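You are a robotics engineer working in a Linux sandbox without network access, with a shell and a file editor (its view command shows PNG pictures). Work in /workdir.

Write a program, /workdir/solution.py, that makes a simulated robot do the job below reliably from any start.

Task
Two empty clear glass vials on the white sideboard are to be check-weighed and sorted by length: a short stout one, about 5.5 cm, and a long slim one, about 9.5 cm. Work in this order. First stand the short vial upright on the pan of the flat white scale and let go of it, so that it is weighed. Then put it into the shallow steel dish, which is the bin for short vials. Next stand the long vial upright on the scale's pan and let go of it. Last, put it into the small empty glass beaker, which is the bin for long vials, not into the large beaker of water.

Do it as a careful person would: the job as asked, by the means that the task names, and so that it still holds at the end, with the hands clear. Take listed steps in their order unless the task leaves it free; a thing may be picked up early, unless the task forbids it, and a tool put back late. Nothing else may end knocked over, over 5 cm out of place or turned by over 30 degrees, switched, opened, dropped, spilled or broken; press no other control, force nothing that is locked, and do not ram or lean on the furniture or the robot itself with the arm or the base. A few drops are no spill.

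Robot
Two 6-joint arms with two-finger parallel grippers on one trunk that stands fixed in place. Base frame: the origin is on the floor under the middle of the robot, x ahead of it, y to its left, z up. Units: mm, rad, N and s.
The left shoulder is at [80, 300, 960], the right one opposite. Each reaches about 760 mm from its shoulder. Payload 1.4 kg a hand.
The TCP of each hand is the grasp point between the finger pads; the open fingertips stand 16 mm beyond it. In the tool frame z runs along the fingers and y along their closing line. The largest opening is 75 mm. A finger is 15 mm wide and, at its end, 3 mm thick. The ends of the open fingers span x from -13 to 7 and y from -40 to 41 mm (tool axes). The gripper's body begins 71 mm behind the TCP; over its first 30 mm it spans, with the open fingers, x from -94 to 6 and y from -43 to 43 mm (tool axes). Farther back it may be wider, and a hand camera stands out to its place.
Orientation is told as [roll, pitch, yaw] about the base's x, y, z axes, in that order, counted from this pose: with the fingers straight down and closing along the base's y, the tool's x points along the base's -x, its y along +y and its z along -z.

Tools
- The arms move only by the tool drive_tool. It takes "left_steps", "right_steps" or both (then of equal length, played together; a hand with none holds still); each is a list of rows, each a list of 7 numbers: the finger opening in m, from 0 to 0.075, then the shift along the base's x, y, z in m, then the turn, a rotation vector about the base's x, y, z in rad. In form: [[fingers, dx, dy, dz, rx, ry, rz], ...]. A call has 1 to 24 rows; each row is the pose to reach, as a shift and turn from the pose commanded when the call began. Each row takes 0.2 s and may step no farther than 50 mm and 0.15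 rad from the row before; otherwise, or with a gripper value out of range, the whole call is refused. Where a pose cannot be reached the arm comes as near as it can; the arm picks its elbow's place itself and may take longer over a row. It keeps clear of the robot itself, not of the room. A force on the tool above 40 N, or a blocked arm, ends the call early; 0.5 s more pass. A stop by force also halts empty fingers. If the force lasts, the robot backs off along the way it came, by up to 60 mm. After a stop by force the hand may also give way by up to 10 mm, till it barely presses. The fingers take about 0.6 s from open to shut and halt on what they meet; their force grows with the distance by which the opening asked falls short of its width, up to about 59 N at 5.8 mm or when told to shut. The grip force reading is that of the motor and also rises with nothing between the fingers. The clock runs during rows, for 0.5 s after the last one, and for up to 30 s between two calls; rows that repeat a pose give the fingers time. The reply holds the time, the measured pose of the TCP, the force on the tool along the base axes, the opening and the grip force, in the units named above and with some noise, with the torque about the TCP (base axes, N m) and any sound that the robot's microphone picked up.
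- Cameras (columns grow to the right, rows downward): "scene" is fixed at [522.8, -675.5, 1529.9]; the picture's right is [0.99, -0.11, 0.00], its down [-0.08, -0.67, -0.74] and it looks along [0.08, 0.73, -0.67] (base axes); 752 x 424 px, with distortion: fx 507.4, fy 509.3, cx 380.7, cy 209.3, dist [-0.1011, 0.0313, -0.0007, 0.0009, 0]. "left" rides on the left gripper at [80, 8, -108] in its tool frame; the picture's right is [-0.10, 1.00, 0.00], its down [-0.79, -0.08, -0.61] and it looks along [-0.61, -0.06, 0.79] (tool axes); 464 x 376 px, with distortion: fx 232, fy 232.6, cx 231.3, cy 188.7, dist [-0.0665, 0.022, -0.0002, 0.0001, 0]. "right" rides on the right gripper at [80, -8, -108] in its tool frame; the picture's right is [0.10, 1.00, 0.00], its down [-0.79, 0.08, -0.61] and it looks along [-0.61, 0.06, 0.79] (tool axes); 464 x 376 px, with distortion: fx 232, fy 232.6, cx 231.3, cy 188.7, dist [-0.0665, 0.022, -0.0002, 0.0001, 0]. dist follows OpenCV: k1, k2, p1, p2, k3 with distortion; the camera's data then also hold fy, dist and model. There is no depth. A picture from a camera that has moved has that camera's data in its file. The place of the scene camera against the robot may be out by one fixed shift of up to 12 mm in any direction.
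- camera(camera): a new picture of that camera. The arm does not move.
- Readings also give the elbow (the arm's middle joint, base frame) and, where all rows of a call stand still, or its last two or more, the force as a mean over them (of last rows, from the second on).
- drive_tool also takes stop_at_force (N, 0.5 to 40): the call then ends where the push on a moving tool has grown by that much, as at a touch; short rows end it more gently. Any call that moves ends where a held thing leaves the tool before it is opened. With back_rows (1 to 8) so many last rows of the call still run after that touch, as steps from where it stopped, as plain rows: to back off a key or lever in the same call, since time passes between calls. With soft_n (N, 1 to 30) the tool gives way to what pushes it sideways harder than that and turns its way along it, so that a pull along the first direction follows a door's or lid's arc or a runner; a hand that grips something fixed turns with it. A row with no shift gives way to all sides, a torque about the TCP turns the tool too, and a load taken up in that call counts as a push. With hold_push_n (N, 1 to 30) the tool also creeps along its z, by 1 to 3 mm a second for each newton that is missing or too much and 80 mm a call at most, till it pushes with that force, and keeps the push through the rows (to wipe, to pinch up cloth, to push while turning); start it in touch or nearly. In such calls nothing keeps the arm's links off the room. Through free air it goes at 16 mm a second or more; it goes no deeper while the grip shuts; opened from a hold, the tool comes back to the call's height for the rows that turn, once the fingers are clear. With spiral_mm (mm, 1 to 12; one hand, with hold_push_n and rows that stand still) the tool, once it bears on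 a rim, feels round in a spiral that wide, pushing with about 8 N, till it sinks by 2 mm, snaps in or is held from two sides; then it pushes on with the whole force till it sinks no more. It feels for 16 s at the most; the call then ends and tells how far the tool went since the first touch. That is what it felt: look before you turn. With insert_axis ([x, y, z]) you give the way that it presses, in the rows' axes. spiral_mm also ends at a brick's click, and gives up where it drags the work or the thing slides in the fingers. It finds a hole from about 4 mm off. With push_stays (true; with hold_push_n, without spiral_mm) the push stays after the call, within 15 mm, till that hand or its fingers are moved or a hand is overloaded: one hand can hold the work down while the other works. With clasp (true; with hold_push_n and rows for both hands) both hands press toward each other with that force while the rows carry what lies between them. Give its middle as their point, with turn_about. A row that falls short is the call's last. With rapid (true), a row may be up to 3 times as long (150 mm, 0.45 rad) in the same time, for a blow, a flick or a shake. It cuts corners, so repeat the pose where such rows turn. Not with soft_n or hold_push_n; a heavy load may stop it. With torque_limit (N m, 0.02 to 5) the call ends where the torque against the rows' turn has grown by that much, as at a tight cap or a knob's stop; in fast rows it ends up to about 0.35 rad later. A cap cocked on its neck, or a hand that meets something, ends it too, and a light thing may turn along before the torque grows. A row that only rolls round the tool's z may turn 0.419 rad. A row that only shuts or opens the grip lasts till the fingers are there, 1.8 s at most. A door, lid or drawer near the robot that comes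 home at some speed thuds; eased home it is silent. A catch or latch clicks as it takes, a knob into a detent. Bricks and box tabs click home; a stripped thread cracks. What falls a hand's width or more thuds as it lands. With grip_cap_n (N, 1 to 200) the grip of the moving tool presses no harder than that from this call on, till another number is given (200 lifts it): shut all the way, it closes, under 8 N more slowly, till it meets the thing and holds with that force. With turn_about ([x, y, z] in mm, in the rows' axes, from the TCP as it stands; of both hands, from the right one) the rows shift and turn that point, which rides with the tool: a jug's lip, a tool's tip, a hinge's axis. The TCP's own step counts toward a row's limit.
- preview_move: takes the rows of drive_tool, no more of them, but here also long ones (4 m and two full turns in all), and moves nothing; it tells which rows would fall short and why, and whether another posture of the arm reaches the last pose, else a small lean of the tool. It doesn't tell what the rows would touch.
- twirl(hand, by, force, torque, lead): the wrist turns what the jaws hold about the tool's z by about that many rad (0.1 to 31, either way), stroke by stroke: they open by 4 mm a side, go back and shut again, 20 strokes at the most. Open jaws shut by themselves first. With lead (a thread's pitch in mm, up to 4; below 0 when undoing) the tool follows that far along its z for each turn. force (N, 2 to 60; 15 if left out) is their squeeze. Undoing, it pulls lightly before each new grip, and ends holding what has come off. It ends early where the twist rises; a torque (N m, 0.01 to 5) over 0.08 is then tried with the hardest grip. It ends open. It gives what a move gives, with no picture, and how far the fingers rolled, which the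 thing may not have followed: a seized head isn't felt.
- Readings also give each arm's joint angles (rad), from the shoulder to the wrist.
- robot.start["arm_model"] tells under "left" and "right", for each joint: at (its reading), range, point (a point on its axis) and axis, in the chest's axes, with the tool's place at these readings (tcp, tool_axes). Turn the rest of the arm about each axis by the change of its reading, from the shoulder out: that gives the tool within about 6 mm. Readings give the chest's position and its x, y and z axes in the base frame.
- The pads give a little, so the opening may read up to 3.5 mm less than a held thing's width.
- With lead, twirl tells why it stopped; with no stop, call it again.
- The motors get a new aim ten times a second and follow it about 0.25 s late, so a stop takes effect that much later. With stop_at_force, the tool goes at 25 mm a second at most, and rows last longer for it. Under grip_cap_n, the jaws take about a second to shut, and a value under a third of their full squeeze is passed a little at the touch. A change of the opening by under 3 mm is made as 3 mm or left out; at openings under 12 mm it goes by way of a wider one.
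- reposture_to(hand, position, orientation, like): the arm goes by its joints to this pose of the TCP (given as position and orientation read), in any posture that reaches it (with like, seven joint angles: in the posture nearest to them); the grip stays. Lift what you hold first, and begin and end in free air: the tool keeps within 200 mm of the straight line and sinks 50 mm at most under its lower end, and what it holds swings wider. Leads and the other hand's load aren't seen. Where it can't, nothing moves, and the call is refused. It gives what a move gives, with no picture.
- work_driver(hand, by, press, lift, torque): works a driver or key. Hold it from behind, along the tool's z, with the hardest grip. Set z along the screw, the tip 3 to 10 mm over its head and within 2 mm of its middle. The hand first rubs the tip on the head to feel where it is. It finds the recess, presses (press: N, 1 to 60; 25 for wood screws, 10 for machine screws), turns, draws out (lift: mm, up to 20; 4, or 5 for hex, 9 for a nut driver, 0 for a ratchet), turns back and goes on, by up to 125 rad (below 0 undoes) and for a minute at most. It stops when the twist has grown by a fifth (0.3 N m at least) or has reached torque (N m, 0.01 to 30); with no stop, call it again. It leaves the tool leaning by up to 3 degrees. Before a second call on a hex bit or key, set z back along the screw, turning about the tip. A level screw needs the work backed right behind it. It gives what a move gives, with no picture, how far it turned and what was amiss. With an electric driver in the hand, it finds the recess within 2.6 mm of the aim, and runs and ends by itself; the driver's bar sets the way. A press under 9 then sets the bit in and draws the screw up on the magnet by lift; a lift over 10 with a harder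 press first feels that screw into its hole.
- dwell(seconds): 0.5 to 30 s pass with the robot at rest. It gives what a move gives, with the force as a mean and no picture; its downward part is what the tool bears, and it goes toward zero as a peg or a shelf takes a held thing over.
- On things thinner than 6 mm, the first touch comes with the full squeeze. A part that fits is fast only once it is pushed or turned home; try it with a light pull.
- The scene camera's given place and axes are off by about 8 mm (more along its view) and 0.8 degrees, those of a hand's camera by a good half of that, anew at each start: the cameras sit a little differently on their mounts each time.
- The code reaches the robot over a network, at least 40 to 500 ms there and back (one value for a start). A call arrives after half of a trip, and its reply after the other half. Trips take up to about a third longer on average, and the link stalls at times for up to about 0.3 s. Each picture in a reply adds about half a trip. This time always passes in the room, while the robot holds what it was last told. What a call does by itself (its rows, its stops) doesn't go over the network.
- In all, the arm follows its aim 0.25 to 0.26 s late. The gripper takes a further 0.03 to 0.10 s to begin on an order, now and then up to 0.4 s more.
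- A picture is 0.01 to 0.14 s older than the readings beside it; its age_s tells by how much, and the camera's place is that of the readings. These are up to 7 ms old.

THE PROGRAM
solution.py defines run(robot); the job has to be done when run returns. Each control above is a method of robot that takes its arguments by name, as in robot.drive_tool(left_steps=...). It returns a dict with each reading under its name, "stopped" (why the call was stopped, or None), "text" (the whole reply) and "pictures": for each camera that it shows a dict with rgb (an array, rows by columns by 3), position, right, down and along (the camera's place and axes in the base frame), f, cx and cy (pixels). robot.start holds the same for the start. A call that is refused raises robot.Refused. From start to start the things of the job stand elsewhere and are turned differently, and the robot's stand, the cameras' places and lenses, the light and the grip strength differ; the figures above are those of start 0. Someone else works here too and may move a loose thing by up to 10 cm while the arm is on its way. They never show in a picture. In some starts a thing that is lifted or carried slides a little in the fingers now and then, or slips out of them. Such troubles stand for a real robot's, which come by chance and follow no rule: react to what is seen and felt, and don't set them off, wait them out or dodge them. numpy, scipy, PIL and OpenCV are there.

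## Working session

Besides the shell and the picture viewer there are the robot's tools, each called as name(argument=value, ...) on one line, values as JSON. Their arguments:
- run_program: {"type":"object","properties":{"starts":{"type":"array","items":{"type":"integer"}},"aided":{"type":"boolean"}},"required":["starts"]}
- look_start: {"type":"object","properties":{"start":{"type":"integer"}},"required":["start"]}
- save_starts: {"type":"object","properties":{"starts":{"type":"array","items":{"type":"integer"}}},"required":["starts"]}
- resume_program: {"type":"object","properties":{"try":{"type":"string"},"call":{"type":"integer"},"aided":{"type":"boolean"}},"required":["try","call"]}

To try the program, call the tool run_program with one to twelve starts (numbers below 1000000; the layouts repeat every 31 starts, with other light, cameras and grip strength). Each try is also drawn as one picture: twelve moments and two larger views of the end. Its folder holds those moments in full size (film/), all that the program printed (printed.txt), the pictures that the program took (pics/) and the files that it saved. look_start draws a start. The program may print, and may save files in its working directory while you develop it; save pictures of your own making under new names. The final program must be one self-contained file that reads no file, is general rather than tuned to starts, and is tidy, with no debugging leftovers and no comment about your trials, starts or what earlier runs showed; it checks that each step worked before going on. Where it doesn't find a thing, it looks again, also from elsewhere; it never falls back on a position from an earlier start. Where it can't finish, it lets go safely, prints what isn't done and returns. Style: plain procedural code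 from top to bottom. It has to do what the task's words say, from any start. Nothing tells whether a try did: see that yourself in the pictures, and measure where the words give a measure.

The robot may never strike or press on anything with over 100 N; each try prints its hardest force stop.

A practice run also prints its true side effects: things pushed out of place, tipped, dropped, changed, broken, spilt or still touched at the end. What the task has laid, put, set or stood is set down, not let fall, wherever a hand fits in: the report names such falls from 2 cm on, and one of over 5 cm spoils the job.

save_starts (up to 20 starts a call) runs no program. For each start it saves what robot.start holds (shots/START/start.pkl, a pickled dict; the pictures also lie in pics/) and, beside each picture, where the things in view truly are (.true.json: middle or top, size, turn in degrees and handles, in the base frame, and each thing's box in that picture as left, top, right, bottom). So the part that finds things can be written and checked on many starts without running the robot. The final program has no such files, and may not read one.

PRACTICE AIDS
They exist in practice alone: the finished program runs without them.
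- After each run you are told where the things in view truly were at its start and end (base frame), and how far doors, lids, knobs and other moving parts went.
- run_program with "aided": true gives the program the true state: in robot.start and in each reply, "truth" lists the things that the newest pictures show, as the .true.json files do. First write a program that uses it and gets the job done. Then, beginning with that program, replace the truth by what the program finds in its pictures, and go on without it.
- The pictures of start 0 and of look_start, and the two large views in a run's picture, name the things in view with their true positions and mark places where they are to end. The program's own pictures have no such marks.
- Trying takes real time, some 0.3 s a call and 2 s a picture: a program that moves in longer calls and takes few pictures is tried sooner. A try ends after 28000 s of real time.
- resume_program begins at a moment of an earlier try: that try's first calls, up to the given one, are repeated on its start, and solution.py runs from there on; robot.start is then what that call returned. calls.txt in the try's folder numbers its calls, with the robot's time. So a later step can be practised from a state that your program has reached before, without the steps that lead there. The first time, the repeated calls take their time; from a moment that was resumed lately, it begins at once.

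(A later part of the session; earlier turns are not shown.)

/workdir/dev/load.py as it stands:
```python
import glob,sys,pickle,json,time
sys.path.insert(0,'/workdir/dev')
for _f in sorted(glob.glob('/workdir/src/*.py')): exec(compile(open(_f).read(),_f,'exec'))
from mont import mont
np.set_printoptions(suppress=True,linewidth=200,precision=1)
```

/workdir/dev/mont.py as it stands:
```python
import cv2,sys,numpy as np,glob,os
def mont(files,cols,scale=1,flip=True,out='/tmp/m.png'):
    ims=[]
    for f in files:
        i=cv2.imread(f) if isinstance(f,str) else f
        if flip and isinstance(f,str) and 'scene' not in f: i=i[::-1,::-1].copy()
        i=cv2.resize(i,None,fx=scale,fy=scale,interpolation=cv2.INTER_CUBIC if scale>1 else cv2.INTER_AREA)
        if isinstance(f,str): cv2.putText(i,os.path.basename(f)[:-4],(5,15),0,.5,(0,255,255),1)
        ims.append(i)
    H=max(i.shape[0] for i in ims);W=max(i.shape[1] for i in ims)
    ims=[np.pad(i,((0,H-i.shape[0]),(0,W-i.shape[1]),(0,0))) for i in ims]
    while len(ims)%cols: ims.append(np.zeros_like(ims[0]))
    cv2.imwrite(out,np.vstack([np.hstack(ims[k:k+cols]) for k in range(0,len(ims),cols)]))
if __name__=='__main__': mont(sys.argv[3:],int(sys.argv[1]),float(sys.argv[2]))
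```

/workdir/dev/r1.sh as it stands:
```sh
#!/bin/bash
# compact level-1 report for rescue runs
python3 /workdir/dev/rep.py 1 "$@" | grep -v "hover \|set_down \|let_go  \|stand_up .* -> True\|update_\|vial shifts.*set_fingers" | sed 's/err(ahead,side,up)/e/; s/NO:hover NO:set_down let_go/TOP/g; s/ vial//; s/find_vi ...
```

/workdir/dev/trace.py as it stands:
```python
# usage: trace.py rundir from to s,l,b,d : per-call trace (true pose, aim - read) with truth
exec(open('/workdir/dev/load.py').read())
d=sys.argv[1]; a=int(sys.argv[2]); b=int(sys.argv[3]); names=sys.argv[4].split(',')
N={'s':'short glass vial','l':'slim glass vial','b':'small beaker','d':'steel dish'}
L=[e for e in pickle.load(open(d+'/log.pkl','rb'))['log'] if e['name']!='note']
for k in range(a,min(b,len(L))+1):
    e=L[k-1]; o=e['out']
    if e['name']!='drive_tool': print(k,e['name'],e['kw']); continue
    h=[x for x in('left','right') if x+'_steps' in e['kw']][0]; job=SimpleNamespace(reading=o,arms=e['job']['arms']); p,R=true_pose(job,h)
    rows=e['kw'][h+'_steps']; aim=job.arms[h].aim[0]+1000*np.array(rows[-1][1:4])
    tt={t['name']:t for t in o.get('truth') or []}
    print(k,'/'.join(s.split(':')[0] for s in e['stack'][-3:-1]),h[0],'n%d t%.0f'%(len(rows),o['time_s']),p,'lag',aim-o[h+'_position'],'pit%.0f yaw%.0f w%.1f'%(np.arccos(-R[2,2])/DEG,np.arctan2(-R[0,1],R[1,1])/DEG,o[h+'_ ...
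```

run_program(starts=[66,67,68,69,70,71,72,73,74,75,76,77], aided=true)

```text
start 66: the program ran to its end; ended at 487 s after 250 calls; force stops 0; side effects: none; picture: runs/021_start66/film.png
truly, at the start (base frame, mm): short glass vial middle [508.0, 91.0, 827.0], turned -124.0 degrees; kitchen scale pan top [648.0, -70.0, 818.0], turned -90.0 degrees; return dish top [606.0, 211.0, 804.0], turned -174.0 degrees; slim glass vial middle [521.0, -179.0, 847.0], turned -76.0 degrees; small beaker middle [580.0, -338.0, 836.0], turned -61.0 degrees; cleaner start button middle [577.0, 400.0, 839.0], slid to -0.0 (shut 0.0, open 2.0); kitchen scale tare button middle [544.0, -125.0, 819.0], slid to -0.0 (shut 0.0, open 2.0); steel dish middle [606.0, 211.0, 811.0], turned -174.0 degrees; cleaner lid middle [646.0, 400.0, 918.0], turned to -0.0 degrees (shut 0.0, open 105.0); ultrasonic cleaner middle [650.0, 400.0, 857.0], turned -90.0 degrees; citrus stock bottle middle [680.0, -390.0, 862.0], turned -90.0 degrees; stock bottle cap middle [680.0, -390.0, 918.0], turned -90.0 degrees; kitchen scale middle [630.0, -70.0, 809.0], turned -90.0 degrees; amber stock bottle middle [680.0, -490.0, 862.0], turned -90.0 degrees; stock bottle cap middle [680.0, -490.0, 918.0], turned -90.0 degrees; large beaker middle [600.0, 590.0, 862.0], turned -90.0 degrees
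truly, at the end (base frame, mm): short glass vial middle [594.0, 207.0, 831.0], turned 89.0 degrees; kitchen scale pan top [648.0, -70.0, 818.0], turned -90.0 degrees; return dish top [606.0, 211.0, 804.0], turned -174.0 degrees; slim glass vial middle [584.0, -336.0, 850.0], turned -95.0 degrees; small beaker middle [580.0, -338.0, 836.0], turned -60.0 degrees; cleaner lid middle [646.0, 400.0, 918.0], turned to -0.0 degrees (shut 0.0, open 105.0); stock bottle cap middle [680.0, -390.0, 918.0], turned -90.0 degrees; ultrasonic cleaner middle [650.0, 400.0, 857.0], turned -90.0 degrees; stock bottle cap middle [680.0, -490.0, 918.0], turned -90.0 degrees; citrus stock bottle middle [680.0, -390.0, 862.0], turned -90.0 degrees; steel dish middle [606.0, 211.0, 811.0], turned -174.0 degrees; kitchen scale tare button middle [544.0, -125.0, 819.0], slid to -0.0 (shut 0.0, open 2.0); amber stock bottle middle [680.0, -490.0, 862.0], turned -90.0 degrees; kitchen scale middle [630.0, -70.0, 809.0], turned -90.0 degrees
truly, parts that move: cleaner start button slides from 0 (shut) to 2 (open) mm: -0 at the start, -0 to -0 on the way, -0 at the end; kitchen scale tare button slides from 0 (shut) to 2 (open) mm: -0 at the start, -0 to -0 on the way, -0 at the end; cleaner lid turns from 0 (shut) to 105 (open) degrees: -0 at the start, -0 to -0 on the way, -0 at the end; top sideboard drawer slides from 0 (shut) to 308 (open) mm: 0 at the start, 0 to 0 on the way, 0 at the end
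Done: both vials are weighed and sorted.

start 67: the program ran to its end; ended at 277 s after 127 calls; force stops 0; side effects: none; picture: runs/021_start67/film.png
truly, at the start (base frame, mm): short glass vial middle [626.0, 52.0, 827.0], turned 160.0 degrees; kitchen scale pan top [648.0, -70.0, 818.0], turned -90.0 degrees; return dish top [587.0, 154.0, 804.0], turned 13.0 degrees; slim glass vial middle [614.0, -293.0, 847.0], turned -170.0 degrees; small beaker middle [795.0, -271.0, 836.0], turned -97.0 degrees; kitchen scale tare button middle [544.0, -125.0, 819.0], slid to -0.0 (shut 0.0, open 2.0); steel dish middle [587.0, 154.0, 811.0], turned 13.0 degrees; cleaner lid middle [646.0, 400.0, 918.0], turned to -0.0 degrees (shut 0.0, open 105.0); ultrasonic cleaner middle [650.0, 400.0, 857.0], turned -90.0 degrees; citrus stock bottle middle [680.0, -390.0, 862.0], turned -90.0 degrees; stock bottle cap middle [680.0, -390.0, 918.0], turned -90.0 degrees; kitchen scale middle [630.0, -70.0, 809.0], turned -90.0 degrees; amber stock bottle middle [680.0, -490.0, 862.0], turned -90.0 degrees; stock bottle cap middle [680.0, -490.0, 918.0], turned -90.0 degrees; large beaker middle [600.0, 590.0, 862.0], turned -90.0 degrees; ultrasonic cleaner cord middle [830.0, 267.0, 824.0]
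truly, at the end (base frame, mm): short glass vial middle [591.0, 158.0, 831.0], turned 152.0 degrees; kitchen scale pan top [648.0, -70.0, 818.0], turned -90.0 degrees; return dish top [587.0, 154.0, 804.0], turned 13.0 degrees; slim glass vial middle [797.0, -273.0, 850.0], turned -179.0 degrees; small beaker middle [795.0, -271.0, 836.0], turned -97.0 degrees; cleaner lid middle [646.0, 400.0, 918.0], turned to -0.0 degrees (shut 0.0, open 105.0); stock bottle cap middle [680.0, -390.0, 918.0], turned -90.0 degrees; ultrasonic cleaner middle [650.0, 400.0, 857.0], turned -90.0 degrees; stock bottle cap middle [680.0, -490.0, 918.0], turned -90.0 degrees; citrus stock bottle middle [680.0, -390.0, 862.0], turned -90.0 degrees; kitchen scale tare button middle [544.0, -125.0, 819.0], slid to -0.0 (shut 0.0, open 2.0); steel dish middle [587.0, 154.0, 811.0], turned 13.0 degrees; amber stock bottle middle [680.0, -490.0, 862.0], turned -90.0 degrees; kitchen scale middle [630.0, -70.0, 809.0], turned -90.0 degrees
truly, parts that move: kitchen scale tare button slides from 0 (shut) to 2 (open) mm: -0 at the start, -0 to -0 on the way, -0 at the end; cleaner lid turns from 0 (shut) to 105 (open) degrees: -0 at the start, -0 to -0 on the way, -0 at the end; top sideboard drawer slides from 0 (shut) to 308 (open) mm: 0 at the start, 0 to 0 on the way, 0 at the end; cleaner start button slides from 0 (shut) to 2 (open) mm: -0 at the start, -0 to -0 on the way, -0 at the end
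Done: both vials are weighed and sorted.

start 68: the program ran to its end; ended at 477 s after 213 calls; force stops 0; side effects: none; picture: runs/021_start68/film.png
truly, at the start (base frame, mm): short glass vial middle [581.0, 89.0, 827.0], turned -173.0 degrees; kitchen scale pan top [698.0, -20.0, 818.0], turned -90.0 degrees; return dish top [615.0, 258.0, 804.0], turned 103.0 degrees; slim glass vial middle [642.0, -174.0, 847.0], turned -120.0 degrees; small beaker middle [826.0, -237.0, 836.0], turned 172.0 degrees; steel dish middle [615.0, 258.0, 811.0], turned 103.0 degrees; kitchen scale tare button middle [594.0, -75.0, 819.0], slid to -0.0 (shut 0.0, open 2.0); cleaner lid middle [696.0, 450.0, 918.0], turned to -0.0 degrees (shut 0.0, open 105.0); citrus stock bottle middle [730.0, -340.0, 862.0], turned -90.0 degrees; stock bottle cap middle [730.0, -340.0, 918.0], turned -90.0 degrees; ultrasonic cleaner middle [700.0, 450.0, 857.0], turned -90.0 degrees; stock bottle cap middle [730.0, -440.0, 918.0], turned -90.0 degrees; kitchen scale middle [680.0, -20.0, 809.0], turned -90.0 degrees; large beaker middle [650.0, 640.0, 862.0], turned -90.0 degrees; top sideboard drawer middle [662.0, 50.0, 630.0], slid to 0.0 (shut 0.0, open 308.0)
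truly, at the end (base frame, mm): short glass vial middle [617.0, 257.0, 831.0], turned -4.0 degrees; kitchen scale pan top [698.0, -20.0, 818.0], turned -90.0 degrees; return dish top [615.0, 258.0, 804.0], turned 103.0 degrees; slim glass vial middle [831.0, -241.0, 850.0], turned -128.0 degrees; small beaker middle [826.0, -237.0, 836.0], turned 172.0 degrees; steel dish middle [615.0, 258.0, 811.0], turned 103.0 degrees; cleaner lid middle [696.0, 450.0, 918.0], turned to -0.0 degrees (shut 0.0, open 105.0); stock bottle cap middle [730.0, -340.0, 918.0], turned -90.0 degrees; ultrasonic cleaner middle [700.0, 450.0, 857.0], turned -90.0 degrees; stock bottle cap middle [730.0, -440.0, 918.0], turned -90.0 degrees; citrus stock bottle middle [730.0, -340.0, 862.0], turned -90.0 degrees; amber stock bottle middle [730.0, -440.0, 862.0], turned -90.0 degrees; kitchen scale tare button middle [594.0, -75.0, 819.0], slid to -0.0 (shut 0.0, open 2.0); large beaker middle [650.0, 640.0, 862.0], turned -90.0 degrees
truly, parts that move: kitchen scale tare button slides from 0 (shut) to 2 (open) mm: -0 at the start, -0 to -0 on the way, -0 at the end; cleaner lid turns from 0 (shut) to 105 (open) degrees: -0 at the start, -0 to -0 on the way, -0 at the end; top sideboard drawer slides from 0 (shut) to 308 (open) mm: 0 at the start, 0 to 0 on the way, 0 at the end; cleaner start button slides from 0 (shut) to 2 (open) mm: -0 at the start, -0 to -0 on the way, -0 at the end; left sideboard door turns from 0 (shut) to 108 (open) degrees: 0 at the start, 0 to 0 on the way, 0 at the end
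Done: both vials are weighed and sorted.

start 69: the program ran to its end; ended at 261 s after 127 calls; force stops 0; side effects: none; picture: runs/021_start69/film.png
truly, at the start (base frame, mm): short glass vial middle [624.0, 8.0, 827.0], turned 21.0 degrees; kitchen scale pan top [648.0, -120.0, 818.0], turned -90.0 degrees; return dish top [572.0, 134.0, 804.0], turned 131.0 degrees; slim glass vial middle [494.0, -107.0, 847.0], turned -25.0 degrees; small beaker middle [789.0, -335.0, 836.0], turned -108.0 degrees; cleaner start button middle [577.0, 350.0, 839.0], slid to -0.0 (shut 0.0, open 2.0); kitchen scale tare button middle [544.0, -175.0, 819.0], slid to -0.0 (shut 0.0, open 2.0); steel dish middle [572.0, 134.0, 811.0], turned 131.0 degrees; cleaner lid middle [646.0, 350.0, 918.0], turned to -0.0 degrees (shut 0.0, open 105.0); ultrasonic cleaner middle [650.0, 350.0, 857.0], turned -90.0 degrees; kitchen scale middle [630.0, -120.0, 809.0], turned -90.0 degrees; stock bottle cap middle [680.0, -440.0, 918.0], turned -90.0 degrees; citrus stock bottle middle [680.0, -440.0, 862.0], turned -90.0 degrees; large beaker middle [600.0, 540.0, 862.0], turned -90.0 degrees; stock bottle cap middle [680.0, -540.0, 918.0], turned -90.0 degrees; amber stock bottle middle [680.0, -540.0, 862.0], turned -90.0 degrees
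truly, at the end (base frame, mm): short glass vial middle [571.0, 134.0, 831.0], turned 41.0 degrees; kitchen scale pan top [648.0, -120.0, 818.0], turned -90.0 degrees; return dish top [572.0, 134.0, 804.0], turned 131.0 degrees; slim glass vial middle [791.0, -337.0, 850.0], turned -55.0 degrees; small beaker middle [790.0, -336.0, 836.0], turned -109.0 degrees; cleaner lid middle [646.0, 350.0, 918.0], turned to -0.0 degrees (shut 0.0, open 105.0); ultrasonic cleaner middle [650.0, 350.0, 857.0], turned -90.0 degrees; kitchen scale tare button middle [544.0, -175.0, 819.0], slid to -0.0 (shut 0.0, open 2.0); stock bottle cap middle [680.0, -440.0, 918.0], turned -90.0 degrees; large beaker middle [600.0, 540.0, 862.0], turned -90.0 degrees; citrus stock bottle middle [680.0, -440.0, 862.0], turned -90.0 degrees; stock bottle cap middle [680.0, -540.0, 918.0], turned -90.0 degrees; steel dish middle [572.0, 134.0, 811.0], turned 131.0 degrees; amber stock bottle middle [680.0, -540.0, 862.0], turned -90.0 degrees; kitchen scale middle [630.0, -120.0, 809.0], turned -90.0 degrees
truly, parts that move: cleaner start button slides from 0 (shut) to 2 (open) mm: -0 at the start, -0 to -0 on the way, -0 at the end; kitchen scale tare button slides from 0 (shut) to 2 (open) mm: -0 at the start, -0 to -0 on the way, -0 at the end; cleaner lid turns from 0 (shut) to 105 (open) degrees: -0 at the start, -0 to -0 on the way, -0 at the end; top sideboard drawer slides from 0 (shut) to 308 (open) mm: 0 at the start, 0 to 0 on the way, 0 at the end; middle sideboard drawer slides from 0 (shut) to 308 (open) mm: 0 at the start, 0 to 0 on the way, 0 at the end
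Done: both vials are weighed and sorted.

start 70: the program ran to its end; ended at 283 s after 136 calls; force stops 0; side effects: vialml on the floor; picture: runs/021_start70/film.png
truly, at the start (base frame, mm): short glass vial middle [628.0, 48.0, 827.0], turned -97.0 degrees; kitchen scale pan top [648.0, -70.0, 818.0], turned -90.0 degrees; return dish top [637.0, 162.0, 804.0], turned -87.0 degrees; slim glass vial middle [496.0, -268.0, 847.0], turned 94.0 degrees; small beaker middle [737.0, -216.0, 836.0], turned 103.0 degrees; kitchen scale tare button middle [544.0, -125.0, 819.0], slid to -0.0 (shut 0.0, open 2.0); cleaner lid middle [646.0, 400.0, 918.0], turned to -0.0 degrees (shut 0.0, open 105.0); ultrasonic cleaner middle [650.0, 400.0, 857.0], turned -90.0 degrees; steel dish middle [637.0, 162.0, 811.0], turned -87.0 degrees; citrus stock bottle middle [680.0, -390.0, 862.0], turned -90.0 degrees; stock bottle cap middle [680.0, -390.0, 918.0], turned -90.0 degrees; kitchen scale middle [630.0, -70.0, 809.0], turned -90.0 degrees; amber stock bottle middle [680.0, -490.0, 862.0], turned -90.0 degrees; stock bottle cap middle [680.0, -490.0, 918.0], turned -90.0 degrees; large beaker middle [600.0, 590.0, 862.0], turned -90.0 degrees; ultrasonic cleaner cord middle [830.0, 267.0, 824.0]
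truly, at the end (base frame, mm): short glass vial middle [637.0, 161.0, 831.0], turned -105.0 degrees; kitchen scale pan top [648.0, -70.0, 818.0], turned -90.0 degrees; return dish top [637.0, 162.0, 804.0], turned -87.0 degrees; small beaker middle [737.0, -216.0, 836.0], turned 103.0 degrees; cleaner start button middle [577.0, 400.0, 839.0], slid to -0.0 (shut 0.0, open 2.0); cleaner lid middle [646.0, 400.0, 918.0], turned to -0.0 degrees (shut 0.0, open 105.0); stock bottle cap middle [680.0, -390.0, 918.0], turned -90.0 degrees; ultrasonic cleaner middle [650.0, 400.0, 857.0], turned -90.0 degrees; stock bottle cap middle [680.0, -490.0, 918.0], turned -90.0 degrees; citrus stock bottle middle [680.0, -390.0, 862.0], turned -90.0 degrees; kitchen scale tare button middle [544.0, -125.0, 819.0], slid to -0.0 (shut 0.0, open 2.0); amber stock bottle middle [680.0, -490.0, 862.0], turned -90.0 degrees; steel dish middle [637.0, 162.0, 811.0], turned -87.0 degrees; kitchen scale middle [630.0, -70.0, 809.0], turned -90.0 degrees
truly, parts that move: kitchen scale tare button slides from 0 (shut) to 2 (open) mm: -0 at the start, -0 to -0 on the way, -0 at the end; cleaner lid turns from 0 (shut) to 105 (open) degrees: -0 at the start, -0 to -0 on the way, -0 at the end; top sideboard drawer slides from 0 (shut) to 308 (open) mm: 0 at the start, 0 to 0 on the way, 0 at the end; cleaner start button slides from 0 (shut) to 2 (open) mm: -0 at the start, -0 to -0 on the way, -0 at the end; middle sideboard drawer slides from 0 (shut) to 308 (open) mm: 0 at the start, 0 to 0 on the way, 0 at the end
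Not done: long vial to the scale
Not done: long vial to the beaker

start 71: the program ran to its end; ended at 257 s after 126 calls; force stops 0; side effects: none; picture: runs/021_start71/film.png
truly, at the start (base frame, mm): short glass vial middle [553.0, 66.0, 827.0], turned -105.0 degrees; kitchen scale pan top [648.0, -70.0, 818.0], turned -90.0 degrees; return dish top [538.0, 209.0, 804.0], turned 163.0 degrees; slim glass vial middle [585.0, -313.0, 847.0], turned -99.0 degrees; small beaker middle [801.0, -235.0, 836.0], turned 44.0 degrees; steel dish middle [538.0, 209.0, 811.0], turned 163.0 degrees; kitchen scale tare button middle [544.0, -125.0, 819.0], slid to -0.0 (shut 0.0, open 2.0); cleaner lid middle [646.0, 400.0, 918.0], turned to -0.0 degrees (shut 0.0, open 105.0); ultrasonic cleaner middle [650.0, 400.0, 857.0], turned -90.0 degrees; citrus stock bottle middle [680.0, -390.0, 862.0], turned -90.0 degrees; stock bottle cap middle [680.0, -390.0, 918.0], turned -90.0 degrees; kitchen scale middle [630.0, -70.0, 809.0], turned -90.0 degrees; amber stock bottle middle [680.0, -490.0, 862.0], turned -90.0 degrees; stock bottle cap middle [680.0, -490.0, 918.0], turned -90.0 degrees; large beaker middle [600.0, 590.0, 862.0], turned -90.0 degrees; ultrasonic cleaner cord middle [830.0, 267.0, 824.0]
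truly, at the end (base frame, mm): short glass vial middle [538.0, 210.0, 831.0], turned -110.0 degrees; kitchen scale pan top [648.0, -70.0, 818.0], turned -90.0 degrees; return dish top [538.0, 209.0, 804.0], turned 163.0 degrees; slim glass vial middle [800.0, -236.0, 850.0], turned -84.0 degrees; small beaker middle [801.0, -235.0, 836.0], turned 44.0 degrees; cleaner lid middle [646.0, 400.0, 918.0], turned to -0.0 degrees (shut 0.0, open 105.0); steel dish middle [538.0, 209.0, 811.0], turned 163.0 degrees; stock bottle cap middle [680.0, -390.0, 918.0], turned -90.0 degrees; ultrasonic cleaner middle [650.0, 400.0, 857.0], turned -90.0 degrees; stock bottle cap middle [680.0, -490.0, 918.0], turned -90.0 degrees; citrus stock bottle middle [680.0, -390.0, 862.0], turned -90.0 degrees; kitchen scale tare button middle [544.0, -125.0, 819.0], slid to -0.0 (shut 0.0, open 2.0); large beaker middle [600.0, 590.0, 862.0], turned -90.0 degrees; amber stock bottle middle [680.0, -490.0, 862.0], turned -90.0 degrees; kitchen scale middle [630.0, -70.0, 809.0], turned -90.0 degrees
truly, parts that move: kitchen scale tare button slides from 0 (shut) to 2 (open) mm: -0 at the start, -0 to -0 on the way, -0 at the end; cleaner lid turns from 0 (shut) to 105 (open) degrees: -0 at the start, -0 to -0 on the way, -0 at the end; top sideboard drawer slides from 0 (shut) to 308 (open) mm: 0 at the start, 0 to 0 on the way, 0 at the end; cleaner start button slides from 0 (shut) to 2 (open) mm: -0 at the start, -0 to -0 on the way, -0 at the end
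Done: both vials are weighed and sorted.

start 72: the program ran to its end; ended at 242 s after 128 calls; force stops 0; side effects: none; picture: runs/021_start72/film.png
truly, at the start (base frame, mm): short glass vial middle [607.0, 83.0, 827.0], turned 119.0 degrees; kitchen scale pan top [648.0, -70.0, 818.0], turned -90.0 degrees; return dish top [624.0, 188.0, 804.0], turned -5.0 degrees; slim glass vial middle [549.0, -190.0, 847.0], turned 121.0 degrees; small beaker middle [653.0, -295.0, 836.0], turned 89.0 degrees; kitchen scale tare button middle [544.0, -125.0, 819.0], slid to -0.0 (shut 0.0, open 2.0); steel dish middle [624.0, 188.0, 811.0], turned -5.0 degrees; cleaner lid middle [646.0, 400.0, 918.0], turned to -0.0 degrees (shut 0.0, open 105.0); ultrasonic cleaner middle [650.0, 400.0, 857.0], turned -90.0 degrees; citrus stock bottle middle [680.0, -390.0, 862.0], turned -90.0 degrees; stock bottle cap middle [680.0, -390.0, 918.0], turned -90.0 degrees; kitchen scale middle [630.0, -70.0, 809.0], turned -90.0 degrees; amber stock bottle middle [680.0, -490.0, 862.0], turned -90.0 degrees; stock bottle cap middle [680.0, -490.0, 918.0], turned -90.0 degrees; large beaker middle [600.0, 590.0, 862.0], turned -90.0 degrees; ultrasonic cleaner cord middle [830.0, 267.0, 824.0]
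truly, at the end (base frame, mm): short glass vial middle [614.0, 192.0, 831.0], turned 167.0 degrees; kitchen scale pan top [648.0, -70.0, 818.0], turned -90.0 degrees; return dish top [624.0, 188.0, 804.0], turned -5.0 degrees; slim glass vial middle [654.0, -295.0, 850.0], turned 91.0 degrees; small beaker middle [653.0, -295.0, 836.0], turned 89.0 degrees; cleaner lid middle [646.0, 400.0, 918.0], turned to -0.0 degrees (shut 0.0, open 105.0); stock bottle cap middle [680.0, -390.0, 918.0], turned -90.0 degrees; ultrasonic cleaner middle [650.0, 400.0, 857.0], turned -90.0 degrees; stock bottle cap middle [680.0, -490.0, 918.0], turned -90.0 degrees; citrus stock bottle middle [680.0, -390.0, 862.0], turned -90.0 degrees; kitchen scale tare button middle [544.0, -125.0, 819.0], slid to -0.0 (shut 0.0, open 2.0); steel dish middle [624.0, 188.0, 811.0], turned -5.0 degrees; amber stock bottle middle [680.0, -490.0, 862.0], turned -90.0 degrees; kitchen scale middle [630.0, -70.0, 809.0], turned -90.0 degrees
truly, parts that move: kitchen scale tare button slides from 0 (shut) to 2 (open) mm: -0 at the start, -0 to -0 on the way, -0 at the end; cleaner lid turns from 0 (shut) to 105 (open) degrees: -0 at the start, -0 to -0 on the way, -0 at the end; top sideboard drawer slides from 0 (shut) to 308 (open) mm: 0 at the start, 0 to 0 on the way, 0 at the end; cleaner start button slides from 0 (shut) to 2 (open) mm: -0 at the start, -0 to -0 on the way, -0 at the end
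Done: both vials are weighed and sorted.

start 73: the program ran to its end; ended at 247 s after 126 calls; force stops 0; side effects: none; picture: runs/021_start73/film.png
truly, at the start (base frame, mm): short glass vial middle [480.0, 183.0, 827.0], turned 9.0 degrees; kitchen scale pan top [648.0, -20.0, 818.0], turned -90.0 degrees; return dish top [637.0, 145.0, 804.0], turned -176.0 degrees; slim glass vial middle [490.0, -127.0, 847.0], turned -160.0 degrees; small beaker middle [785.0, -292.0, 836.0], turned -55.0 degrees; kitchen scale tare button middle [544.0, -75.0, 819.0], slid to -0.0 (shut 0.0, open 2.0); citrus stock bottle middle [680.0, -340.0, 862.0], turned -90.0 degrees; stock bottle cap middle [680.0, -340.0, 918.0], turned -90.0 degrees; cleaner lid middle [646.0, 450.0, 918.0], turned to -0.0 degrees (shut 0.0, open 105.0); steel dish middle [637.0, 145.0, 811.0], turned -176.0 degrees; ultrasonic cleaner middle [650.0, 450.0, 857.0], turned -90.0 degrees; amber stock bottle middle [680.0, -440.0, 862.0], turned -90.0 degrees; stock bottle cap middle [680.0, -440.0, 918.0], turned -90.0 degrees; kitchen scale middle [630.0, -20.0, 809.0], turned -90.0 degrees; large beaker middle [600.0, 640.0, 862.0], turned -90.0 degrees; top sideboard drawer middle [612.0, 50.0, 630.0], slid to 0.0 (shut 0.0, open 308.0)
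truly, at the end (base frame, mm): short glass vial middle [634.0, 147.0, 831.0], turned -36.0 degrees; kitchen scale pan top [648.0, -20.0, 818.0], turned -90.0 degrees; return dish top [637.0, 145.0, 804.0], turned -176.0 degrees; slim glass vial middle [783.0, -294.0, 850.0], turned 151.0 degrees; small beaker middle [785.0, -292.0, 836.0], turned -55.0 degrees; cleaner lid middle [646.0, 450.0, 918.0], turned to -0.0 degrees (shut 0.0, open 105.0); stock bottle cap middle [680.0, -340.0, 918.0], turned -90.0 degrees; stock bottle cap middle [680.0, -440.0, 918.0], turned -90.0 degrees; ultrasonic cleaner middle [650.0, 450.0, 857.0], turned -90.0 degrees; citrus stock bottle middle [680.0, -340.0, 862.0], turned -90.0 degrees; amber stock bottle middle [680.0, -440.0, 862.0], turned -90.0 degrees; kitchen scale tare button middle [544.0, -75.0, 819.0], slid to -0.0 (shut 0.0, open 2.0); large beaker middle [600.0, 640.0, 862.0], turned -90.0 degrees; steel dish middle [637.0, 145.0, 811.0], turned -176.0 degrees
truly, parts that move: kitchen scale tare button slides from 0 (shut) to 2 (open) mm: -0 at the start, -0 to -0 on the way, -0 at the end; cleaner lid turns from 0 (shut) to 105 (open) degrees: -0 at the start, -0 to -0 on the way, -0 at the end; top sideboard drawer slides from 0 (shut) to 308 (open) mm: 0 at the start, 0 to 0 on the way, 0 at the end; cleaner start button slides from 0 (shut) to 2 (open) mm: -0 at the start, -0 to -0 on the way, -0 at the end
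Done: both vials are weighed and sorted.

start 74: the program ran to its end; ended at 244 s after 123 calls; force stops 0; side effects: none; picture: runs/021_start74/film.png
truly, at the start (base frame, mm): short glass vial middle [541.0, 47.0, 827.0], turned 88.0 degrees; kitchen scale pan top [698.0, -20.0, 818.0], turned -90.0 degrees; return dish top [670.0, 209.0, 804.0], turned -23.0 degrees; slim glass vial middle [547.0, -168.0, 847.0], turned 119.0 degrees; small beaker middle [657.0, -257.0, 836.0], turned -160.0 degrees; steel dish middle [670.0, 209.0, 811.0], turned -23.0 degrees; kitchen scale tare button middle [594.0, -75.0, 819.0], slid to -0.0 (shut 0.0, open 2.0); cleaner lid middle [696.0, 450.0, 918.0], turned to -0.0 degrees (shut 0.0, open 105.0); citrus stock bottle middle [730.0, -340.0, 862.0], turned -90.0 degrees; stock bottle cap middle [730.0, -340.0, 918.0], turned -90.0 degrees; ultrasonic cleaner middle [700.0, 450.0, 857.0], turned -90.0 degrees; amber stock bottle middle [730.0, -440.0, 862.0], turned -90.0 degrees; stock bottle cap middle [730.0, -440.0, 918.0], turned -90.0 degrees; kitchen scale middle [680.0, -20.0, 809.0], turned -90.0 degrees; large beaker middle [650.0, 640.0, 862.0], turned -90.0 degrees; top sideboard drawer middle [662.0, 50.0, 630.0], slid to 0.0 (shut 0.0, open 308.0)
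truly, at the end (base frame, mm): short glass vial middle [670.0, 212.0, 831.0], turned 72.0 degrees; kitchen scale pan top [698.0, -20.0, 818.0], turned -90.0 degrees; return dish top [670.0, 209.0, 804.0], turned -23.0 degrees; slim glass vial middle [664.0, -259.0, 850.0], turned 94.0 degrees; small beaker middle [657.0, -257.0, 836.0], turned -161.0 degrees; cleaner lid middle [696.0, 450.0, 918.0], turned to -0.0 degrees (shut 0.0, open 105.0); stock bottle cap middle [730.0, -340.0, 918.0], turned -90.0 degrees; ultrasonic cleaner middle [700.0, 450.0, 857.0], turned -90.0 degrees; stock bottle cap middle [730.0, -440.0, 918.0], turned -90.0 degrees; steel dish middle [670.0, 209.0, 811.0], turned -23.0 degrees; citrus stock bottle middle [730.0, -340.0, 862.0], turned -90.0 degrees; amber stock bottle middle [730.0, -440.0, 862.0], turned -90.0 degrees; kitchen scale tare button middle [594.0, -75.0, 819.0], slid to -0.0 (shut 0.0, open 2.0)
truly, parts that move: kitchen scale tare button slides from 0 (shut) to 2 (open) mm: -0 at the start, -0 to -0 on the way, -0 at the end; cleaner lid turns from 0 (shut) to 105 (open) degrees: -0 at the start, -0 to -0 on the way, -0 at the end; top sideboard drawer slides from 0 (shut) to 308 (open) mm: 0 at the start, 0 to 0 on the way, 0 at the end; cleaner start button slides from 0 (shut) to 2 (open) mm: -0 at the start, -0 to -0 on the way, -0 at the end
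Done: both vials are weighed and sorted.

start 75: the program ran to its end; ended at 250 s after 131 calls; force stops 0; side effects: none; picture: runs/021_start75/film.png
truly, at the start (base frame, mm): short glass vial middle [506.0, 47.0, 827.0], turned -119.0 degrees; kitchen scale pan top [648.0, -70.0, 818.0], turned -90.0 degrees; return dish top [608.0, 187.0, 804.0], turned -33.0 degrees; slim glass vial middle [497.0, -105.0, 847.0], turned 89.0 degrees; small beaker middle [616.0, -257.0, 836.0], turned -166.0 degrees; kitchen scale tare button middle [544.0, -125.0, 819.0], slid to -0.0 (shut 0.0, open 2.0); steel dish middle [608.0, 187.0, 811.0], turned -33.0 degrees; cleaner lid middle [646.0, 400.0, 918.0], turned to -0.0 degrees (shut 0.0, open 105.0); ultrasonic cleaner middle [650.0, 400.0, 857.0], turned -90.0 degrees; citrus stock bottle middle [680.0, -390.0, 862.0], turned -90.0 degrees; stock bottle cap middle [680.0, -390.0, 918.0], turned -90.0 degrees; kitchen scale middle [630.0, -70.0, 809.0], turned -90.0 degrees; amber stock bottle middle [680.0, -490.0, 862.0], turned -90.0 degrees; stock bottle cap middle [680.0, -490.0, 918.0], turned -90.0 degrees; large beaker middle [600.0, 590.0, 862.0], turned -90.0 degrees; ultrasonic cleaner cord middle [830.0, 267.0, 824.0]
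truly, at the end (base frame, mm): short glass vial middle [606.0, 187.0, 831.0], turned -82.0 degrees; kitchen scale pan top [648.0, -70.0, 818.0], turned -90.0 degrees; return dish top [608.0, 187.0, 804.0], turned -33.0 degrees; slim glass vial middle [625.0, -259.0, 850.0], turned 96.0 degrees; small beaker middle [616.0, -257.0, 836.0], turned -166.0 degrees; cleaner lid middle [646.0, 400.0, 918.0], turned to -0.0 degrees (shut 0.0, open 105.0); stock bottle cap middle [680.0, -390.0, 918.0], turned -90.0 degrees; ultrasonic cleaner middle [650.0, 400.0, 857.0], turned -90.0 degrees; stock bottle cap middle [680.0, -490.0, 918.0], turned -90.0 degrees; citrus stock bottle middle [680.0, -390.0, 862.0], turned -90.0 degrees; kitchen scale tare button middle [544.0, -125.0, 819.0], slid to -0.0 (shut 0.0, open 2.0); steel dish middle [608.0, 187.0, 811.0], turned -33.0 degrees; large beaker middle [600.0, 590.0, 862.0], turned -90.0 degrees; amber stock bottle middle [680.0, -490.0, 862.0], turned -90.0 degrees; kitchen scale middle [630.0, -70.0, 809.0], turned -90.0 degrees
truly, parts that move: kitchen scale tare button slides from 0 (shut) to 2 (open) mm: -0 at the start, -0 to -0 on the way, -0 at the end; cleaner lid turns from 0 (shut) to 105 (open) degrees: -0 at the start, -0 to -0 on the way, -0 at the end; top sideboard drawer slides from 0 (shut) to 308 (open) mm: 0 at the start, 0 to 0 on the way, 0 at the end; cleaner start button slides from 0 (shut) to 2 (open) mm: -0 at the start, -0 to -0 on the way, -0 at the end
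Done: both vials are weighed and sorted.

start 76: the program ran to its end; ended at 270 s after 125 calls; force stops 0; side effects: none; picture: runs/021_start76/film.png
truly, at the start (base frame, mm): short glass vial middle [516.0, 135.0, 827.0], turned -173.0 degrees; kitchen scale pan top [648.0, -70.0, 818.0], turned -90.0 degrees; return dish top [622.0, 126.0, 804.0], turned 6.0 degrees; slim glass vial middle [510.0, -237.0, 847.0], turned 15.0 degrees; small beaker middle [652.0, -262.0, 836.0], turned 95.0 degrees; kitchen scale tare button middle [544.0, -125.0, 819.0], slid to -0.0 (shut 0.0, open 2.0); cleaner lid middle [646.0, 400.0, 918.0], turned to -0.0 degrees (shut 0.0, open 105.0); ultrasonic cleaner middle [650.0, 400.0, 857.0], turned -90.0 degrees; citrus stock bottle middle [680.0, -390.0, 862.0], turned -90.0 degrees; stock bottle cap middle [680.0, -390.0, 918.0], turned -90.0 degrees; steel dish middle [622.0, 126.0, 811.0], turned 6.0 degrees; kitchen scale middle [630.0, -70.0, 809.0], turned -90.0 degrees; amber stock bottle middle [680.0, -490.0, 862.0], turned -90.0 degrees; stock bottle cap middle [680.0, -490.0, 918.0], turned -90.0 degrees; large beaker middle [600.0, 590.0, 862.0], turned -90.0 degrees; ultrasonic cleaner cord middle [830.0, 267.0, 824.0]
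truly, at the end (base frame, mm): short glass vial middle [628.0, 128.0, 831.0], turned 143.0 degrees; kitchen scale pan top [648.0, -70.0, 818.0], turned -90.0 degrees; return dish top [622.0, 126.0, 804.0], turned 6.0 degrees; slim glass vial middle [655.0, -265.0, 850.0], turned 4.0 degrees; small beaker middle [653.0, -263.0, 836.0], turned 94.0 degrees; cleaner lid middle [646.0, 400.0, 918.0], turned to -0.0 degrees (shut 0.0, open 105.0); stock bottle cap middle [680.0, -390.0, 918.0], turned -90.0 degrees; ultrasonic cleaner middle [650.0, 400.0, 857.0], turned -90.0 degrees; stock bottle cap middle [680.0, -490.0, 918.0], turned -90.0 degrees; citrus stock bottle middle [680.0, -390.0, 862.0], turned -90.0 degrees; kitchen scale tare button middle [544.0, -125.0, 819.0], slid to -0.0 (shut 0.0, open 2.0); large beaker middle [600.0, 590.0, 862.0], turned -90.0 degrees; amber stock bottle middle [680.0, -490.0, 862.0], turned -90.0 degrees; steel dish middle [622.0, 126.0, 811.0], turned 6.0 degrees; kitchen scale middle [630.0, -70.0, 809.0], turned -90.0 degrees
truly, parts that move: kitchen scale tare button slides from 0 (shut) to 2 (open) mm: -0 at the start, -0 to -0 on the way, -0 at the end; cleaner lid turns from 0 (shut) to 105 (open) degrees: -0 at the start, -0 to -0 on the way, -0 at the end; top sideboard drawer slides from 0 (shut) to 308 (open) mm: 0 at the start, 0 to 0 on the way, 0 at the end; cleaner start button slides from 0 (shut) to 2 (open) mm: -0 at the start, -0 to -0 on the way, -0 at the end
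Done: both vials are weighed and sorted.

start 77: the program ran to its end; ended at 235 s after 124 calls; force stops 0; side effects: none; picture: runs/021_start77/film.png
truly, at the start (base frame, mm): short glass vial middle [572.0, 119.0, 827.0], turned 28.0 degrees; kitchen scale pan top [648.0, -20.0, 818.0], turned -90.0 degrees; return dish top [529.0, 249.0, 804.0], turned -78.0 degrees; slim glass vial middle [529.0, -179.0, 847.0], turned 174.0 degrees; small beaker middle [702.0, -183.0, 836.0], turned 87.0 degrees; steel dish middle [529.0, 249.0, 811.0], turned -78.0 degrees; kitchen scale tare button middle [544.0, -75.0, 819.0], slid to -0.0 (shut 0.0, open 2.0); cleaner lid middle [646.0, 450.0, 918.0], turned to -0.0 degrees (shut 0.0, open 105.0); citrus stock bottle middle [680.0, -340.0, 862.0], turned -90.0 degrees; stock bottle cap middle [680.0, -340.0, 918.0], turned -90.0 degrees; ultrasonic cleaner middle [650.0, 450.0, 857.0], turned -90.0 degrees; amber stock bottle middle [680.0, -440.0, 862.0], turned -90.0 degrees; stock bottle cap middle [680.0, -440.0, 918.0], turned -90.0 degrees; kitchen scale middle [630.0, -20.0, 809.0], turned -90.0 degrees; top sideboard drawer middle [612.0, 50.0, 630.0], slid to 0.0 (shut 0.0, open 308.0); ultrasonic cleaner cord middle [830.0, 317.0, 824.0]
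truly, at the end (base frame, mm): short glass vial middle [536.0, 249.0, 831.0], turned 38.0 degrees; kitchen scale pan top [648.0, -20.0, 818.0], turned -90.0 degrees; return dish top [529.0, 249.0, 804.0], turned -78.0 degrees; slim glass vial middle [706.0, -183.0, 850.0], turned -171.0 degrees; small beaker middle [702.0, -183.0, 836.0], turned 87.0 degrees; steel dish middle [529.0, 249.0, 811.0], turned -78.0 degrees; cleaner lid middle [646.0, 450.0, 918.0], turned to -0.0 degrees (shut 0.0, open 105.0); stock bottle cap middle [680.0, -340.0, 918.0], turned -90.0 degrees; stock bottle cap middle [680.0, -440.0, 918.0], turned -90.0 degrees; ultrasonic cleaner middle [650.0, 450.0, 857.0], turned -90.0 degrees; citrus stock bottle middle [680.0, -340.0, 862.0], turned -90.0 degrees; amber stock bottle middle [680.0, -440.0, 862.0], turned -90.0 degrees; kitchen scale tare button middle [544.0, -75.0, 819.0], slid to -0.0 (shut 0.0, open 2.0)
truly, parts that move: kitchen scale tare button slides from 0 (shut) to 2 (open) mm: -0 at the start, -0 to -0 on the way, -0 at the end; cleaner lid turns from 0 (shut) to 105 (open) degrees: -0 at the start, -0 to -0 on the way, -0 at the end; top sideboard drawer slides from 0 (shut) to 308 (open) mm: 0 at the start, 0 to 0 on the way, 0 at the end; cleaner start button slides from 0 (shut) to 2 (open) mm: -0 at the start, -0 to -0 on the way, -0 at the end
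Done: both vials are weighed and sorted.
```

```bash
cd /workdir; python3 dev/rep.py 0 runs/021_* | cut -c1-200; for s in 70 66 68; do echo == $s; dev/r1.sh runs/021_start$s | tail -32; done
```

```text
== 021_start66 OK t0/0 250 calls r0/1 stop NO:hover NO:set_down let_go let_go stand_up stand_up let_go stand_up r0/2 stand_up r0/2 r1/1 r8/1
== 021_start67 OK t0/0 127 calls r0/1 r0/21 r0/1 r9/8
== 021_start68 OK t0/0 213 calls r0/0 stop NO:hover NO:set_down let_go let_go stand_up r0/1 stand_up r0/1 r0/2 r18/20 reach
== 021_start69 OK t0/0 127 calls r0/2 r0/1 r0/0 r5/4
== 021_start70 FAIL t0/90 136 calls r0/1 r0/1 stop NO:hover NO:set_down let_go NO:examine NO:transfer
== 021_start71 OK t0/0 126 calls r0/0 r0/2 r0/1 r7/11
== 021_start72 OK t0/0 128 calls r0/2 r0/6 r0/2 r9/1
== 021_start73 OK t0/0 126 calls r5/1 r0/1 r0/1 r7/8
== 021_start74 OK t0/0 123 calls r0/1 r0/5 r0/1 r7/1
== 021_start75 OK t0/0 131 calls r0/1 r0/1 r0/1 r10/5
== 021_start76 OK t0/0 125 calls r0/1 r0/1 r0/1 r11/1
== 021_start77 OK t0/0 124 calls r0/0 r0/1 r0/1 r10/3
== 70
   39 release short foot 818->818 tilt 1->0
   65 release short foot 804->804 tilt 1->0
   82 ! set_down/hover/travel/move stopped in row 4 (right hand): the held thing left the tool; hear
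   82 travel right -> False  
   90 fv long -> 0.1  err [329.  289.2] tilt 90 upright
   94 fv long -> 0.03  err [455.  294.7] tilt 90 L [ 713. -156.] -175°
   109 fv long -> 0.03 7s err [214.  146.2] tilt 90 L [ 472. -305.] 155°
   113 fv long -> 0.03  err [265.5  80.7] tilt 90 upright
   117 fv long -> 0.04  err [315.5  96.2] tilt 90 L [ 573. -355.] 5°
   118 fv long -> 0.02 6s err [435.5 289.2] tilt 90 L [ 693. -162.] -5°
   122 fv long -> 0.08  err [482.  378.7] tilt 90 upright
   126 fv long -> 0.03  err [491.5 317.2] tilt 90 L [ 749. -134.] -120°
   127 fv long -> -0.05 5s err [376.5  94.7] tilt 90 upright
   131 fv long -> -0.04  err [501.5   0.2] tilt 90 upright
   135 fv long -> -0.04  err [497.5 -12.8] tilt 90 upright
   136 fv long -> 0.01 5s err [403.5  28.7] tilt 90 upright
   136 transfer long scale -> False 39s 
== 66
   41 release short foot 818->818 tilt 1->0
   59 ! set_down/hover/travel/move stopped in row 17 (left hand): the held thing left the tool; 
   59 travel left -> False  
   68 fv short -> 0.3  err [ 3.5 -3.1] tilt 90 L [585.  77.] 150°
   79 plan_laying [501. 297. 814.] 
   96 fv short -> 0.25  err [3.1 1.5] tilt 90 L [503. 307.] 105°
   97   short shifts [27. 91.  0.] tilt 90->90 in travel/move
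   106 fv short -> 0.1  err [-2.4 21.5] tilt 90 upright
   110 fv short -> 0.34  err [-1.4  3. ] tilt 90 L [526. 400.] 105°
   122 plan_laying [501. 297. 814.] 
   137 fv short -> 0.22  err [-4.1  4.7] tilt 90 L [498. 301.] 100°
   159 release short foot 818->818 tilt 2->0
   169 fv short -> 0.46  err [ 3.9 -3.3] tilt 0 upright
   189 release short foot 804->804 tilt 2->0
   219 release long foot 819->818 tilt 1->0
   244 lower_into_beaker right -> True  e [-4.3 -1.3 -1. ] tilt est 1 true 1 foot 811-beaker [4.9 2.
   245 release long foot 811->803 tilt 1->0
== 68
   41 release short foot 818->818 tilt 0->0
   57 take  -> {left width=20.5 pitch=1.01  e [10.5 -0.7 13.7] tilt est 0 true 39 foot 826
   59 ! set_down/hover/travel/move stopped in row 8 (left hand): the held thing left the tool;  
   59 travel left -> False  
   68 fv short -> 0.34  err [ 1.4 -2.6] tilt 90 L [646.  23.] 175°
   79 plan_laying [572. 478. 814.] 
   95 fv short -> 0.27  err [2.9 1.2] tilt 90 L [570. 487.] 135°
   120 feel_down left -> True  e [-17.8  -3.   -3. ] tilt est 1 true 1 foot 818
   122 release short foot 818->818 tilt 1->0
   132 fv short -> 0.47  err [-0.9 -4. ] tilt 0 upright
   152 release short foot 804->804 tilt 1->0
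   180 release long foot 818->818 tilt 2->0
   202 relocate beaker -> True  err [  6.9 -12. ] score 0.65
   205 lower_into_beaker right -> True  e [ 7.4  1.8 -0.1] tilt est 20 true 20 foot 821-beaker [-10.
   206 release long foot 821->803 tilt 20->2
   207 ! set_down/back_off/move  right hand out of reach, approached as far as the arm can: row 1 (r
```

```bash
cd /workdir && python3 dev/trace.py runs/021_start70 78 84 l | cut -c1-220; python3 dev/trace.py runs/021_start66 94 98 s | cut -c1-220; python3 dev/trace.py runs/021_start68 54 60 s | cut -c1-220
```

```text
78 close_on/set_fingers r n3 t159 [ 501.7 -267.8  858.5] lag [ 1.4 -1.  -0.9] pit46 yaw5 w17.1 l[496, -268, 847] f800 t0 
79 camera {'camera': 'right'}
80 close_on/move r n6 t161 [ 500.  -267.6  882. ] lag [ 4.6 -0.4 10.4] pit46 yaw5 w17.1 l[493, -268, 870] f823 t0 
81 camera {'camera': 'right'}
82 travel/move r n24 t164 [ 508.5 -259.3  926.8] lag [133.1 183.8  -6.8] pit47 yaw5 w0.3 l[258, -451, 9] f0 t90 stopped in row 4 (right hand): the held thing left
83 back_off/set_fingers r n2 t165 [ 508.5 -259.7  926.7] lag [0.  0.4 0.1] pit47 yaw5 w30.2 l[258, -451, 9] f0 t90 
84 back_off/move r n16 t169 [ 453.3 -264.9  968.1] lag [-1.   0.1  2.1] pit47 yaw5 w40.3 l[258, -451, 9] f0 t90 
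94 camera {'camera': 'left'}
95 travel/move l n12 t189 [423.3 252.  974.6] lag [ 0.7 -0.2 -0.9] pit33 yaw25 w3.1 s[500, 306, 811] f800 t90 
96 camera {'camera': 'left'}
97 travel/move l n21 t196 [506.4 307.9 876. ] lag [ 0.1  0.4 -4.8] pit34 yaw105 w74.6 s[527, 397, 811] f800 t90 
98 camera {'camera': 'left'}
54 take/move l n4 t122 [667.6 -21.1 845.5] lag [-0.4  2.6 -2.8] pit58 yaw-18 w75.0 s[663, -18, 845] f818 t0 
55 close_on/set_fingers l n3 t126 [666.9 -20.4 843. ] lag [ 0.2  1.9 -0.3] pit58 yaw-18 w20.5 s[661, -19, 846] f818 t0 
56 camera {'camera': 'left'}
57 close_on/move l n6 t128 [666.9 -20.  866.3] lag [ 2.6 -0.9 18.8] pit58 yaw-18 w20.4 s[657, -16, 855] f826 t39 
58 camera {'camera': 'left'}
59 travel/move l n24 t132 [656.9  27.4 885. ] lag [-43.9 234.  -18.6] pit58 yaw-16 w0.0 s[645, 26, 829] f818 t90 stopped in row 8 (left hand): the held thing left 
60 back_off/set_fingers l n2 t133 [657.   27.7 884.9] lag [-0.1 -0.3  0.1] pit58 yaw-16 w30.0 s[645, 26, 829] f818 t90 
```

```bash
cd /workdir && cat > /tmp/slips.py <<'E'
exec(open('/workdir/dev/load.py').read())
import os
TN={'short vial':'short glass vial','long vial':'slim glass vial'}
for d in sorted(glob.glob('runs/0*')):
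    if not os.path.exists(d+'/log.pkl') or d[5:8] in('013','014','015','019','020','003','004','005','006'): continue
    if 'held thing left' not in open(d+'/calls.txt').read() and d[5:8] not in ('007','009','011','012','016','018','021'): continue
    P=pickle.load(open(d+'/log.pkl','rb')); L=[e for e in P['log'] if e['name']!='note']
    for k,e in enumerate(L):
        o=e['out']
        if e['name']=='drive_tool' and 'held thing left' in (o.get('text') or ''):
            h='left' if 'left_steps' in e['kw'] else 'right'; prev=[x for x in L[:k] if x['name']=='drive_tool'][-1]['out']
            # grasp call
            g=[x for x in L[:k+1] if x['name']=='drive_tool' and 'grip_cap_n' in x['kw']]
            g=g[-1]['out'] if g else prev
            T={t['name']:t for t in o.get('truth') or []}
            print(d[5:],k+1,h,'w%.0f'%o[h+'_grip_width'],'grasp',np.array(g[h+'_position']).round(),'dt %.1f'%(o['time_s']-g['time_s']),'stop',np.array(o[h+'_position']).round(),o['stopped'][:10] if o['stopped'] else '',[ (n[:5],np.round(T[n]['centre']).tolist(),round(T[n]['tilt'])) for n in TN.values() if n in T and np.linalg.norm(np.array(T[n]['centre'][:2])-o[h+'_position'][:2])<170])
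E
python3 /tmp/slips.py | cut -c1-220
```

```text
007_start19 17 right w20 grasp [512.  72. 838.] dt 0.0 stop [512.  72. 838.] stopped in [('short', [505.0, 71.0, 828.0], 0)]
007_start19 45 left w19 grasp [624. -73. 853.] dt 0.0 stop [624. -73. 853.] stopped in [('short', [610.0, -64.0, 846.0], 0), ('slim ', [536.0, -214.0, 847.0], 0)]
007_start9 100 right w0 grasp [650. -68. 894.] dt 3.8 stop [648. -84. 946.] stopped in [('slim ', [650.0, -60.0, 865.0], 2)]
009_start9 64 left w0 grasp [638. -68. 864.] dt 4.3 stop [605.  16. 898.] stopped in [('short', [594.0, -7.0, 829.0], 90)]
011_start30 58 left w10 grasp [628. -96. 846.] dt 2.0 stop [627. -97. 872.] stopped in [('short', [621.0, -102.0, 846.0], 0), ('slim ', [535.0, -229.0, 847.0], 0)]
012_start48 60 right w9 grasp [674. -59. 874.] dt 3.4 stop [674. -59. 899.] stopped in [('short', [682.0, -65.0, 846.0], 0)]
012_start50 27 right w20 grasp [515.  66. 829.] dt 0.0 stop [515.  66. 829.] stopped in [('short', [508.0, 66.0, 828.0], 0)]
018_start63 60 left w0 grasp [659. -27. 853.] dt 5.8 stop [659.  68. 885.] stopped in [('short', [666.0, 96.0, 811.0], 90)]
018_start63 214 right w0 grasp [ 586. -253.  854.] dt 6.5 stop [ 641. -125.  916.] stopped in [('slim ', [599.0, -192.0, 809.0], 90)]
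021_start66 59 left w0 grasp [642. -47. 842.] dt 6.9 stop [615. 113. 873.] stopped in [('short', [581.0, 80.0, 811.0], 90)]
021_start68 59 left w0 grasp [668. -21. 847.] dt 6.3 stop [658.  28. 888.] stopped in [('short', [645.0, 26.0, 829.0], 90)]
021_start70 82 right w0 grasp [ 503. -268.  863.] dt 4.5 stop [ 508. -260.  932.] stopped in []
```

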